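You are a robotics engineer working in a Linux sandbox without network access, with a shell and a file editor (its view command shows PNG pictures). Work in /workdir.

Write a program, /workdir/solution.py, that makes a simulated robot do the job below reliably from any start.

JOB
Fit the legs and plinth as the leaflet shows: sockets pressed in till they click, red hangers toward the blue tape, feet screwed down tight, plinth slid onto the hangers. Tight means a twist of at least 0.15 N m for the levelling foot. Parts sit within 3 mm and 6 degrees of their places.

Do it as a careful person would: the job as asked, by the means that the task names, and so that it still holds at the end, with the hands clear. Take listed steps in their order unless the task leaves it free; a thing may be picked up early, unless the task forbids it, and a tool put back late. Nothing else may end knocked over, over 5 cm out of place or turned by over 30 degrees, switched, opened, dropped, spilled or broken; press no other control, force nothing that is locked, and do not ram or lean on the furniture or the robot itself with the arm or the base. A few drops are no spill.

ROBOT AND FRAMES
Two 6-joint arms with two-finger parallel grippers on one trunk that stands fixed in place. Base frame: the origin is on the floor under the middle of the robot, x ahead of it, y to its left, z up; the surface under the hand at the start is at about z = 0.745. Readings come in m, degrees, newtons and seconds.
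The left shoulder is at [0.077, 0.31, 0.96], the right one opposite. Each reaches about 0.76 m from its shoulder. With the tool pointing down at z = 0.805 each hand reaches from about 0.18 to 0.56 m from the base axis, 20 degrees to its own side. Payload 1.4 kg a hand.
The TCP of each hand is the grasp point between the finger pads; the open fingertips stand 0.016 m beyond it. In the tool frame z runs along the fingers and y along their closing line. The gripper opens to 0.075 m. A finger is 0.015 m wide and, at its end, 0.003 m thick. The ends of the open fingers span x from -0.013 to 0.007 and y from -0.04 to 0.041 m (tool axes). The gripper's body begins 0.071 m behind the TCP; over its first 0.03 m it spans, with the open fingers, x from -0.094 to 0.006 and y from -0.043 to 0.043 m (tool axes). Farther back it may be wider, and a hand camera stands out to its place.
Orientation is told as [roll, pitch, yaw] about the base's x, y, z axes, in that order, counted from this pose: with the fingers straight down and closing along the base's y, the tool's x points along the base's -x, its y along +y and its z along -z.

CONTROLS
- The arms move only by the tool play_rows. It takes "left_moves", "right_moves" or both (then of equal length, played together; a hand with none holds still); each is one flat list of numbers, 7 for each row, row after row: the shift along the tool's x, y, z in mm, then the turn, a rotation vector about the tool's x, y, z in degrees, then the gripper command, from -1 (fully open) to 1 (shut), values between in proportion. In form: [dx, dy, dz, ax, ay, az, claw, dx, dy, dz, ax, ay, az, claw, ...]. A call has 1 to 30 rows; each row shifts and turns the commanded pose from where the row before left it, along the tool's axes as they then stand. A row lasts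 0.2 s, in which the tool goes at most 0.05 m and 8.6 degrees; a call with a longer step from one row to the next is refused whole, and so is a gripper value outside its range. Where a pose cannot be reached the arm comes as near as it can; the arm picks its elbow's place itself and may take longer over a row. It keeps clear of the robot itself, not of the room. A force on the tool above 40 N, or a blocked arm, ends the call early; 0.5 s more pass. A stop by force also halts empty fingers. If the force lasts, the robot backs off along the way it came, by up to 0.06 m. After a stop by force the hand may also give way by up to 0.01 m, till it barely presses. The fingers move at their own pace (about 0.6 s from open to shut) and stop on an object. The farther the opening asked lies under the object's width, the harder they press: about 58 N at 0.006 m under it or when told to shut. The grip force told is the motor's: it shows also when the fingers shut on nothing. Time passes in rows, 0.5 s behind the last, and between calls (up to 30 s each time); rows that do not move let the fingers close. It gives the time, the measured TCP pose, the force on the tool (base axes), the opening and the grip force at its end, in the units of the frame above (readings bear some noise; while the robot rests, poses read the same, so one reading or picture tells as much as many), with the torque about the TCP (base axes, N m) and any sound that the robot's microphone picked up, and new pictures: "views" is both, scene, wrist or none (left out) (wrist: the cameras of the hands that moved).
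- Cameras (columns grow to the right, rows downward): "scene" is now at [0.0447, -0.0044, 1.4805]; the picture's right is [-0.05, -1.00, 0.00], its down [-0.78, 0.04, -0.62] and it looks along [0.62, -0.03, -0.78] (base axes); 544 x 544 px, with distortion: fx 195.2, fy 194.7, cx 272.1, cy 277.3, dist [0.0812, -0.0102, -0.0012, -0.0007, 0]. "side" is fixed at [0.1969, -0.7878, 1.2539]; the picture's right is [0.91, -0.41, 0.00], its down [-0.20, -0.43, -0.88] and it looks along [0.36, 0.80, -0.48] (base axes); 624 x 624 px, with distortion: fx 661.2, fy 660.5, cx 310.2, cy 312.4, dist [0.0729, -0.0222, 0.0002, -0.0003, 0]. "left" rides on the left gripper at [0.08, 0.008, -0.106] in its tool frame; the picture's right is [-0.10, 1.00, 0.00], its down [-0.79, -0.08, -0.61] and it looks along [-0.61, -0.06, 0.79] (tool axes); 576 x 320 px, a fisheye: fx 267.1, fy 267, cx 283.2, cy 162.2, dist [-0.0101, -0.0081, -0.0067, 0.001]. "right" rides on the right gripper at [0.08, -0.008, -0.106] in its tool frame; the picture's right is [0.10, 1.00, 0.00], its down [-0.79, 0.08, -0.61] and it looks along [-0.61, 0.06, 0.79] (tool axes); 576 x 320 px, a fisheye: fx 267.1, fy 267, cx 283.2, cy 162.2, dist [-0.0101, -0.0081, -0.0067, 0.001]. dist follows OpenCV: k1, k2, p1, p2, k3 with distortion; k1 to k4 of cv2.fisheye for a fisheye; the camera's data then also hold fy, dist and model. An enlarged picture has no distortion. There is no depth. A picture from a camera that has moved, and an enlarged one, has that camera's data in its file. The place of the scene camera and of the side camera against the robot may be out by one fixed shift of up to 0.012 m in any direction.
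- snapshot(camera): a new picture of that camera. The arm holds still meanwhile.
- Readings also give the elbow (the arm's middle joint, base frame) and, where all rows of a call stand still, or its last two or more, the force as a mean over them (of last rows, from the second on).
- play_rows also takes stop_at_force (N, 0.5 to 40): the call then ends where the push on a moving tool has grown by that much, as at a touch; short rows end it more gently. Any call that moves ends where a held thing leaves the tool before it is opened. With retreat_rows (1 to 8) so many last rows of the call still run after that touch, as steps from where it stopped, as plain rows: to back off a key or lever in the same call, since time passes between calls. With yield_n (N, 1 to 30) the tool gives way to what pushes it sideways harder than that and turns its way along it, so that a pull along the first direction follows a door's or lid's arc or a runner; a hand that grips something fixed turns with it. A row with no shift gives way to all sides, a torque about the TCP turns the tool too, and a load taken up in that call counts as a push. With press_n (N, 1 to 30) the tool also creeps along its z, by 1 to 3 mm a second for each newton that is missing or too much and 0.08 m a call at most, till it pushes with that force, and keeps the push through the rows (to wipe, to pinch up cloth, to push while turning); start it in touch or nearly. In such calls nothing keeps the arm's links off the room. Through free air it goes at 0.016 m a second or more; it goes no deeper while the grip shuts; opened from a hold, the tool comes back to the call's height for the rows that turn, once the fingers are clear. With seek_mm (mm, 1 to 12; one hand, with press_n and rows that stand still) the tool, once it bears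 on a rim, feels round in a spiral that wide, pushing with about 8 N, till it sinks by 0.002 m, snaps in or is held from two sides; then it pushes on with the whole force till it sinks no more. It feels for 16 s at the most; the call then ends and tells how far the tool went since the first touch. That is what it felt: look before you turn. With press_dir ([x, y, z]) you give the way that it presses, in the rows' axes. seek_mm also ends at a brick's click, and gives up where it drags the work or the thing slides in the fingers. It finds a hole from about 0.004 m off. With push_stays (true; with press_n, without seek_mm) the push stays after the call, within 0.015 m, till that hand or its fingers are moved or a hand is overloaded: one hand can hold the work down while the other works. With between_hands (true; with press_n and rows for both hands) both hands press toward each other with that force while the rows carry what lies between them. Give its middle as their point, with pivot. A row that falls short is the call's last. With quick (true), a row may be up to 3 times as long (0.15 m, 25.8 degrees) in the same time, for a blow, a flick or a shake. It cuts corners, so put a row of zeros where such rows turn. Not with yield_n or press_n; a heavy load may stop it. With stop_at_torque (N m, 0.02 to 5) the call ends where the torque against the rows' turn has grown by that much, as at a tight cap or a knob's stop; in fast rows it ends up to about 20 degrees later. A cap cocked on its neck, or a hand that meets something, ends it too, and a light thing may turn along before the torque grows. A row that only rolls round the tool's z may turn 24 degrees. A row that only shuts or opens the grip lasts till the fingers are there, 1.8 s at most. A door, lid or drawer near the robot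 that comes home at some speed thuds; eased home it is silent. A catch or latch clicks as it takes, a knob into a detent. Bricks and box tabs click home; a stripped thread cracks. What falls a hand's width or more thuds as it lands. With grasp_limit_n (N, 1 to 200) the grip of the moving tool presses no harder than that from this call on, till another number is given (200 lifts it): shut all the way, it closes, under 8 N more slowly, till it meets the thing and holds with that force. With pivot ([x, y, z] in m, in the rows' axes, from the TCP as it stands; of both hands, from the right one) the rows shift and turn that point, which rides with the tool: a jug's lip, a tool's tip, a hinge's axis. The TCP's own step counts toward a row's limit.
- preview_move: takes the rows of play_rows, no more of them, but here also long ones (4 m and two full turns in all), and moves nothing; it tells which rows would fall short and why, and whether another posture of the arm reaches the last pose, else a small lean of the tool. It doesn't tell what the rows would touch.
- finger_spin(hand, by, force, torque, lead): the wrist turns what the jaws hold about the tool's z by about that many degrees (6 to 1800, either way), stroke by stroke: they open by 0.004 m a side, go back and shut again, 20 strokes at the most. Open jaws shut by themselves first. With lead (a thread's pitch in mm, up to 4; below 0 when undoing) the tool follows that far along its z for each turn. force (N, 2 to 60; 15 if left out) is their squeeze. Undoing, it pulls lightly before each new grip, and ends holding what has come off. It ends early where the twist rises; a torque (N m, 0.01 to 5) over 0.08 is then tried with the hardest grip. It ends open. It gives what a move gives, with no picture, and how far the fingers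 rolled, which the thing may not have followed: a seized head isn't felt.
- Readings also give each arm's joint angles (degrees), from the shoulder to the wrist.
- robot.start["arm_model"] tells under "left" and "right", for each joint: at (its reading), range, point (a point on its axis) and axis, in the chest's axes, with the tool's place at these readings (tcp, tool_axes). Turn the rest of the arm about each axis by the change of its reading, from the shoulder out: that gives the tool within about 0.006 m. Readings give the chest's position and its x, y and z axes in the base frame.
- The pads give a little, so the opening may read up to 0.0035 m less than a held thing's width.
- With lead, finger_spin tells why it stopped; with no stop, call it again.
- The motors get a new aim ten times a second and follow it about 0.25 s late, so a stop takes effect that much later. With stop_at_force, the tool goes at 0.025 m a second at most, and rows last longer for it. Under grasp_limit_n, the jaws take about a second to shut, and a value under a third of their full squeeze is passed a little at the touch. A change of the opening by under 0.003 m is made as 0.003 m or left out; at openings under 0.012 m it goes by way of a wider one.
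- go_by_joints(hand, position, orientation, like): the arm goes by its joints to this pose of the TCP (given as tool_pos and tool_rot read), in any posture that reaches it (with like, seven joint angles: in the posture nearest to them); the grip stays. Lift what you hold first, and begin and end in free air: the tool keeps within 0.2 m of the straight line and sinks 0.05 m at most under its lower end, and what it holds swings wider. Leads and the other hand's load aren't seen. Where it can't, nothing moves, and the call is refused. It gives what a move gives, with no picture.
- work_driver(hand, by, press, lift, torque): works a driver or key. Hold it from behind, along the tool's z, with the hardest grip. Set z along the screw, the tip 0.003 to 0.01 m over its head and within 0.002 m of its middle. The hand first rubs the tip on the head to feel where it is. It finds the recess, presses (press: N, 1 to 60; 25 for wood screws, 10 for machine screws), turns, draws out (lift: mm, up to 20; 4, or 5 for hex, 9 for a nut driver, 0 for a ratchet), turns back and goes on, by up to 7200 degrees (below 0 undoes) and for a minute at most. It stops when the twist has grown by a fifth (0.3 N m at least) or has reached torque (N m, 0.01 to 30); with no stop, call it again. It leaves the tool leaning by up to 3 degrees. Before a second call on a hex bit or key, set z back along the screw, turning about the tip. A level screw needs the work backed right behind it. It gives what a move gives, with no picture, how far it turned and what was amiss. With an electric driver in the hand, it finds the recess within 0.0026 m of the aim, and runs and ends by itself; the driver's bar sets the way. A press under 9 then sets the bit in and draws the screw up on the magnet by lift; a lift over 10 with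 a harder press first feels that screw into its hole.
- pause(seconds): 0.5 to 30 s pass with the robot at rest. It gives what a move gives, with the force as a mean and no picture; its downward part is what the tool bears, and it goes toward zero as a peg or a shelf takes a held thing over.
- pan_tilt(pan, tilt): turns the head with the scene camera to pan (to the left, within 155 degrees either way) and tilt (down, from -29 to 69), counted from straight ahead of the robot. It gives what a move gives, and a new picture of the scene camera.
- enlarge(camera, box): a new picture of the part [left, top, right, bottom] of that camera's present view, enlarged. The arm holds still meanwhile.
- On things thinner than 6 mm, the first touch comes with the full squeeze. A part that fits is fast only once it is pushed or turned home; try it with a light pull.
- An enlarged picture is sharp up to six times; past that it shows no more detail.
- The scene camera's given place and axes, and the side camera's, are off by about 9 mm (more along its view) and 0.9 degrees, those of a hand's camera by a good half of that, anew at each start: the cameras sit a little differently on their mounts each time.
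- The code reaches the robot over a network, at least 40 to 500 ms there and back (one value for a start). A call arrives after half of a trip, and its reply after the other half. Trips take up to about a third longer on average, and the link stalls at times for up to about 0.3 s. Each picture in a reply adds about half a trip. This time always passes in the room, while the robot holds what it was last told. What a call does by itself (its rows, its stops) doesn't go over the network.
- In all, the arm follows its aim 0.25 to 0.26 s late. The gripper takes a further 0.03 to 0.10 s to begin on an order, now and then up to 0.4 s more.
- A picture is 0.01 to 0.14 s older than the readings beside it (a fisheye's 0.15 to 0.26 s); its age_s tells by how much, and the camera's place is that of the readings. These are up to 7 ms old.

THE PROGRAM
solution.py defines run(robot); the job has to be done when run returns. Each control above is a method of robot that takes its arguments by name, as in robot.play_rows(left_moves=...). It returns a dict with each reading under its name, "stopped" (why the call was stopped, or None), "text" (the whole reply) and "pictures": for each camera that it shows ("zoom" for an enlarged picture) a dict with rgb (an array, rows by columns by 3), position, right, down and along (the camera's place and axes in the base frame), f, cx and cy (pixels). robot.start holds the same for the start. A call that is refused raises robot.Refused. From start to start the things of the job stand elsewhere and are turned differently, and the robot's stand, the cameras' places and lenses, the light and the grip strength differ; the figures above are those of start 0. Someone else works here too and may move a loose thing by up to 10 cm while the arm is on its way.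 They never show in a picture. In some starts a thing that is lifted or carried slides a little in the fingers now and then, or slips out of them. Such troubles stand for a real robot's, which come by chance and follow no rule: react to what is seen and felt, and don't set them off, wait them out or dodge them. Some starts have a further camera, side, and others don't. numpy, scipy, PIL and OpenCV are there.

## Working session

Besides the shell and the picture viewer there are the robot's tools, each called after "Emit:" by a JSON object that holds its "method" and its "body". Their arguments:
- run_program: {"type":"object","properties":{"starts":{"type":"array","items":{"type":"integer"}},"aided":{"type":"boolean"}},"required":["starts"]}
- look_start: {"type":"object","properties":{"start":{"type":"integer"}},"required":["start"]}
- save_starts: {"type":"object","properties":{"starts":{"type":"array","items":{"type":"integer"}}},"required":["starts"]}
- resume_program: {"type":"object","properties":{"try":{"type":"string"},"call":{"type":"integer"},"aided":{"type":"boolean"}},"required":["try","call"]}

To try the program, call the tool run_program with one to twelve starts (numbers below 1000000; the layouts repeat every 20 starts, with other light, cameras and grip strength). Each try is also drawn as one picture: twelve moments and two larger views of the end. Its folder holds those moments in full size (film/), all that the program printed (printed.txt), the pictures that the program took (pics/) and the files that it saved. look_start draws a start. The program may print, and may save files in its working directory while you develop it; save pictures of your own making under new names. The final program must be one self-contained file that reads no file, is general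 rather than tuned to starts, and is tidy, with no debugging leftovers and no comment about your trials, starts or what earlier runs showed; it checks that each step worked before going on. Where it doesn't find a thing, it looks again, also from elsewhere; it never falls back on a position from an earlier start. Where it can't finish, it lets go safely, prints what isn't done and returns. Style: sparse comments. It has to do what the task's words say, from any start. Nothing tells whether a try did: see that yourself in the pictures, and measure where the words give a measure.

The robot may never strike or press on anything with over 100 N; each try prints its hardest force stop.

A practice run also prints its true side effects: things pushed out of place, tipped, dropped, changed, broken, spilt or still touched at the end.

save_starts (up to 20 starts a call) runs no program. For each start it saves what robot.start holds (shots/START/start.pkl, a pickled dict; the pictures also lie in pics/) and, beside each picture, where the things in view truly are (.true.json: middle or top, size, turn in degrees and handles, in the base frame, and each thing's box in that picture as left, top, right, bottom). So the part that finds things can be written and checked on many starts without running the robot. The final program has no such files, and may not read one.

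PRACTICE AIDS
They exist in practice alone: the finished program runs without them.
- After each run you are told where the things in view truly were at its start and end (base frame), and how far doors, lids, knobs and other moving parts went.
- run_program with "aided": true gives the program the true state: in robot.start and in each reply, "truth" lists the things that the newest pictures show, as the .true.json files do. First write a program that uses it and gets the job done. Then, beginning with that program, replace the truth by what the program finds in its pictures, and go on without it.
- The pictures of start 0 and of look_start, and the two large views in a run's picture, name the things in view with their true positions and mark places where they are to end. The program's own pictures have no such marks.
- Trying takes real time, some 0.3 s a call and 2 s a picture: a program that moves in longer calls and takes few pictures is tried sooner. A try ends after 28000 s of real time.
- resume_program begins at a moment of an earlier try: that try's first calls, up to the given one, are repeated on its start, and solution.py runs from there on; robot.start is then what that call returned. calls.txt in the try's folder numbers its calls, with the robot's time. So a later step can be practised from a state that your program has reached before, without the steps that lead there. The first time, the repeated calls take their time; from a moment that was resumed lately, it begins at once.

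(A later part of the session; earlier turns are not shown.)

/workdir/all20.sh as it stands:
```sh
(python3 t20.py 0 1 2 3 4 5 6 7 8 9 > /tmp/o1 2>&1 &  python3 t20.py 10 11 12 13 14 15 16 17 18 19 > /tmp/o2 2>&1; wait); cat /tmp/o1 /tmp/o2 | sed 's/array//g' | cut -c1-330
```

```bash
cd /workdir && sh all20.sh >/tmp/survey.txt; grep -E "plinth" /tmp/survey.txt | cut -c1-200; (python3 t22.py 0 1 2 3 4 5 6 7 8 9 >/tmp/p1 2>&1 & python3 t22.py 10 11 12 13 14 15 16 17 18 19 > /tmp/p2 2>&1; wait); cat /tmp/p1 /tmp/p2
```

```text
4 | 17s board 1.00 tray 0.70 leaf 0.71 med 3.2 | plinth e7 tilt 3/0 ('any way', ([0.81, 0.71])) | socket e7 tilt 8/0 ('as usual', ([0.87, 0.78]))
5 | 40s board 0.99 tray 0.77 leaf 0.93 med 2.4 | plinth e3 tilt 2/0 ('any way', ([0.87, 0.64])) | socket e4 tilt 9/0 ('as usual', ([0.84, 0.79]))
6 | 43s board 0.99 tray 0.79 leaf 0.95 med 2.5 | post e3 tilt 1/0 ('any way', ([0.84, 0.7 ])) | plinth e4 tilt 2/0 ('any way', ([0.87, 0.64])) | socket e6 tilt 8/0 ('as usual', ([0.86, 0.81])) | socke
7 | 11s board 1.00 tray 0.78 leaf 1.00 med 4.3 | hanger e4 tilt 16/0 ('as usual', ([0.91, 0.87])) | plinth e8 tilt 1/0 ('as usual', ([0.99, 0.95])) | socket e6 tilt 8/0 ('as usual', ([0.89, 0.81])) | 
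12 | 20s board 1.00 tray 0.78 leaf 1.00 med 4.2 | plinth e8 tilt 1/0 ('as usual', ([0.99, 0.95]))
14 | 11s board 1.00 tray 0.80 leaf 0.94 med 3.4 | plinth e9 tilt 1/0 ('as usual', ([0.98, 0.95])) | foot e3 tilt 36/45 ('as usual', ([0.81, 0.78])) | foot e8 tilt 3/1 ('as usual', ([0.95, 0.86]))
0 4s Lso5(21,23) Lso1(16,8) DRAG(-80,20,0) 0 Lso~14(36,38) Rso1(8,8) Lso14(28,30) Lpo1(7,8) Lpo10(29,30) Lpo0(8,8) Lpo2(15,15) Rha~17(3,0) Lha7(15,15) Rha7(16,15) Rfo~9(1,0) Lfo2(15,15) [l150,23] Rfo2(14,15) [r150,23] Rfo4(21,23) [l150,0] Rfo4(21,23) [r150,0] Rpl15(36,38)
1 6s Lso1(6,8) Lso~10(14,30) Rso0(8,8) Rha!~3(1,0) DRAG(-80,0,0) 0 Lso4(15,15) Lso~12(29,30) Rso1(8,8) Rpo12(37,38) Lpo3(22,23) Lpo6(30,30) Lpo~40(44,45) Lpo~17(30,60) Lpo0(0,0) Rha7(16,15) Rha~39(0,0) Lha~28(0,0) Lha17(8,8) Rfo2(14,15) [r135,23] Rfo12(36,38) [l120,30] Rfo1(1,0) [r150,0] Rfo12(36,38) [l150,8] Rpl24(43,45)
2 3s Lso0(5,8) Lso8(15,30) Rha!~3(1,0) DRAG(-80,-20,10) 0 Lso0(6,8) Lso~11(21,23) Rso0(8,8) Rpo1(14,15) Lpo1(6,8) Lpo6(29,30) Lpo0(1,0) Rha9(0,0) Rha16(8,8) Rfo0(6,8) [r150,8] Rfo3(21,23) [l135,15] Rfo3(13,15) [r150,0] Rfo4(19,23) [r150,0] Rpl6(21,23)
3 2s Lso0(5,8) Lso0(6,8) Lso1(9,8) Lso12(23,30) Rpo0(7,8) Lpo0(6,8) Lpo1(14,15) Lpo0(1,0) Rha12(10,8) Rha~19(15,8) Lha5(8,8) Rfo1(14,15) [r150,15] Rfo11(28,30) [l150,15] Rfo0(2,0) [r150,0] Rfo2(15,15) [l150,0] Rpl15(9,8)
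4 2s Lso1(4,15) Lso1(13,15) Lso4(21,23) Lso7(14,23) Lpo3(14,15) Lpo6(21,23) Lpo1(14,15) Lpo1(7,8) Rha~23(4,8) Lha11(15,15) Lha4(0,0) Rfo~11(3,0) Lfo4(23,23) [l120,30] Rfo4(20,23) [r120,23] Rfo5(23,23) [l150,0] Rfo1(2,0) [l150,8] Rpl~13(3,0) Lpl6(23,23)
5 5s Lso1(7,8) Lso1(17,8) Lpo!~0(1,0) Lfo!~2(22,23) DRAG(-80,40,0) 0 Lso1(6,15) Lso4(21,23) Lpo1(14,15) Lpo0(0,0) Lpo0(8,8) Lpo~24(38,8) Lpo11(45,45) Lha17(39,15) Rha~19(23,23) Lha5(8,8) Lfo3(15,15) [l120,23] Lfo3(21,23) [l150,8] Rfo2(16,15) [l150,0] Rfo~14(36,38) Lfo0(0,0) [l150,0] Rpl~14(6,8) Lpl7(23,23)
6 4s Lso0(2,8) Lso0(7,8) Lso4(20,23) Lso3(25,8) Lpo0(1,0) Rpo3(22,23) Lpo0(1,0) Lpo0(1,0) Rha~16(1,0) Lha6(8,8) FAIL hanger Lfo11(35,38) [l150,15] Rfo5(19,23) [r105,30] Rfo10(30,30) [l150,0] Rfo1(8,8) [r150,8] Rpl~18(2,0) Lpl11(30,30)
7 3s Lso0(7,8) Lso1(11,8) Lso1(6,0) Lso1(11,8) Lpo1(14,15) Lpo0(1,0) Lpo0(1,0) Lpo~24(22,68) Lpo0(0,0) Lha7(14,15) Lha14(20,15) Rfo4(20,23) [l135,15] Lfo7(31,30) [l150,8] Rfo1(7,8) [l150,0] Lfo18(39,60) [l150,0] Rpl~13(6,8) Lpl5(23,23)
8 2s Lso0(8,8) Lso3(7,23) Lso4(20,15) Lso~9(7,8) Rso1(8,8) Rpo1(7,8) Lpo3(22,23) Lpo5(22,23) Lpo2(15,15) Rha7(16,15) Rha~33(7,8) Lha21(8,8) Rfo3(13,15) [r135,23] Lfo8(29,30) [l120,30] Rfo0(2,0) [r150,0] Rfo41(20,68) [l150,8] Rpl27(43,45)
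9 2s Lso0(6,8) Lso1(5,8) Lso9(12,30) Lso3(13,8) Lpo0(1,0) Lpo1(14,15) Lpo0(1,0) Lpo~23(22,68) Lpo0(0,0) Lha4(10,0) Rha~23(1,0) Lha8(15,15) Lfo2(9,8) [l150,8] Lfo3(21,23) [l135,23] Rfo9(28,30) [l150,0] Rfo1(7,8) [r150,8] Rpl~10(2,0) Lpl3(15,15)
10 3s Lso0(6,8) Lso2(13,15) Lso2(17,15) Lso~10(7,8) Rso1(15,15) Lpo~9(1,0) Rpo1(15,15) Lpo1(14,15) Lpo3(22,23) Lpo0(1,0) Rha7(15,15) Rha~19(7,8) Lha7(15,15) Rfo3(20,23) [r120,23] Rfo~11(1,0) Lfo3(15,15) [l120,23] Rfo0(1,0) [r150,0] Rfo3(15,15) [l150,0] Rpl25(43,45)
11 4s Lso0(6,8) Lso1(14,15) Lso1(9,8) Lso~11(13,23) Rso1(15,15) Lpo~10(1,0) Rpo2(15,15) Lpo1(14,15) Lpo~22(31,8) Rpo13(45,45) FAIL post Rha13(8,8) Rha~20(8,8) Lha7(15,15) Rfo3(19,23) [r120,23] Lfo3(16,15) [l120,23] Rfo0(2,0) [r150,0] Rfo4(21,22) [l150,0] Rpl26(43,45)
12 4s Lso1(1,15) Lso0(6,8) Lpo!~0(1,0) Rpo!~0(3,0) DRAG(-80,40,0) 0 Lso1(13,15) Lso1(9,8) Lpo0(0,0) Rpo1(8,8) Lpo0(1,0) Lpo0(1,0) Rha~14(1,0) Lha4(0,0) Rha~17(15,0) Rha7(15,15) Rfo~8(7,8) Lfo0(0,0) [l150,8] Rfo2(14,15) [r135,15] Rfo4(21,23) [l150,0] Rfo2(8,8) [r150,0] Rpl~21(21,23) Lpl11(30,30)
13 3s Lso0(6,8) Lso1(11,8) Lpo!~0(1,0) DRAG(-80,-20,-10) 0 Lso7(14,23) Lso~14(29,45) Rso0(8,8) Lpo0(0,0) Lpo3(22,23) Lpo0(1,0) Lpo0(1,0) Rha~15(5,0) Lha5(8,8) Rha12(16,15) Lfo3(22,23) [l150,8] Rfo2(15,15) [r135,15] Rfo7(27,30) [l150,0] Rfo6(22,23) [r150,0] Rpl12(28,30)
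14 4s Rso1(17,8) Lso~10(7,8) Rso1(0,0) Rha!~3(1,0) Rfo!~1(2,0) Rfo!~2(21,15) DRAG(-80,-40,0) 0 Lso9(28,30) Lso~10(15,0) Rso1(0,0) Rpo9(30,30) Lpo8(30,30) Lpo~13(37,38) Rpo0(8,8) Lpo~17(37,52) Rpo0(8,8) Rha5(9,8) Rha13(15,15) Rfo0(0,0) [r150,8] Rfo2(15,15) [r135,23] Rfo0(1,0) [r150,0] Rfo7(28,30) [r150,0] Rpl~14(37,38) Rpl1(8,8)
15 2s Lso0(6,8) Lso0(6,8) Lso1(16,8) Lso~11(19,38) Lso0(8,8) Lpo0(1,0) Lpo1(14,15) Lpo0(1,0) Lpo0(1,0) Rha8(15,15) Rha12(9,8) Lfo5(21,23) [l150,8] Rfo2(13,15) [l135,23] Rfo2(14,15) [l150,0] Rfo3(12,15) [l150,0] Rpl0(2,0)
16 6s Lso0(6,8) Lso0(6,8) Lso5(21,23) Lso1(6,8) Lpo0(7,8) Lpo7(29,30) Lpo~18(30,60) Lpo0(0,0) Lpo~28(28,30) Lpo~16(37,52) Lpo0(8,8) Lha7(2,8) Rha7(7,8) Lfo1(6,8) [l150,8] Rfo1(14,15) [r150,15] Rfo3(21,23) [l150,0] Rfo~14(20,37) Rfo3(30,15) [r150,0] Rpl12(28,30)
17 3s Lso0(6,8) Lso0(6,8) Lso1(9,8) Lso15(20,38) Lpo6(29,30) Lpo1(8,8) Lpo0(8,8) Lpo~17(30,60) Lpo0(0,0) Rha21(15,15) Rha~17(1,0) Lha7(15,15) Rfo7(21,23) [r120,38] Lfo11(29,30) [l135,15] Rfo1(8,8) [r150,8] Rfo8(27,30) [l150,0] Rpl~22(36,38) Lpl8(15,15)
18 3s Lso1(6,15) Lso0(6,8) Lso~9(1,0) Rso1(15,15) Lso1(13,15) Lpo2(14,15) Rpo1(14,15) Lpo0(1,0) Lpo3(22,23) Lha13(11,8) Rha~18(1,0) Rha8(15,15) Rfo~11(2,0) Lfo4(23,23) [l120,23] Rfo3(21,23) [r120,23] Rfo4(21,23) [l150,0] Rfo1(1,0) [r150,0] Rpl24(43,45)
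19 3s Lso0(6,8) Lso0(6,8) Lso0(6,8) Lso~29(18,12) Lso~20(50,60) Rso0(8,8) Lpo6(29,30) Lpo0(1,0) Lpo0(6,8) Lpo0(8,8) Rha6(8,8) Rha~16(1,0) Lha5(8,8) Rfo1(5,8) [r150,15] Rfo11(28,30) [l150,8] Rfo0(2,0) [r150,0] Rfo11(1,45) [l150,0] Rpl10(28,30)
```

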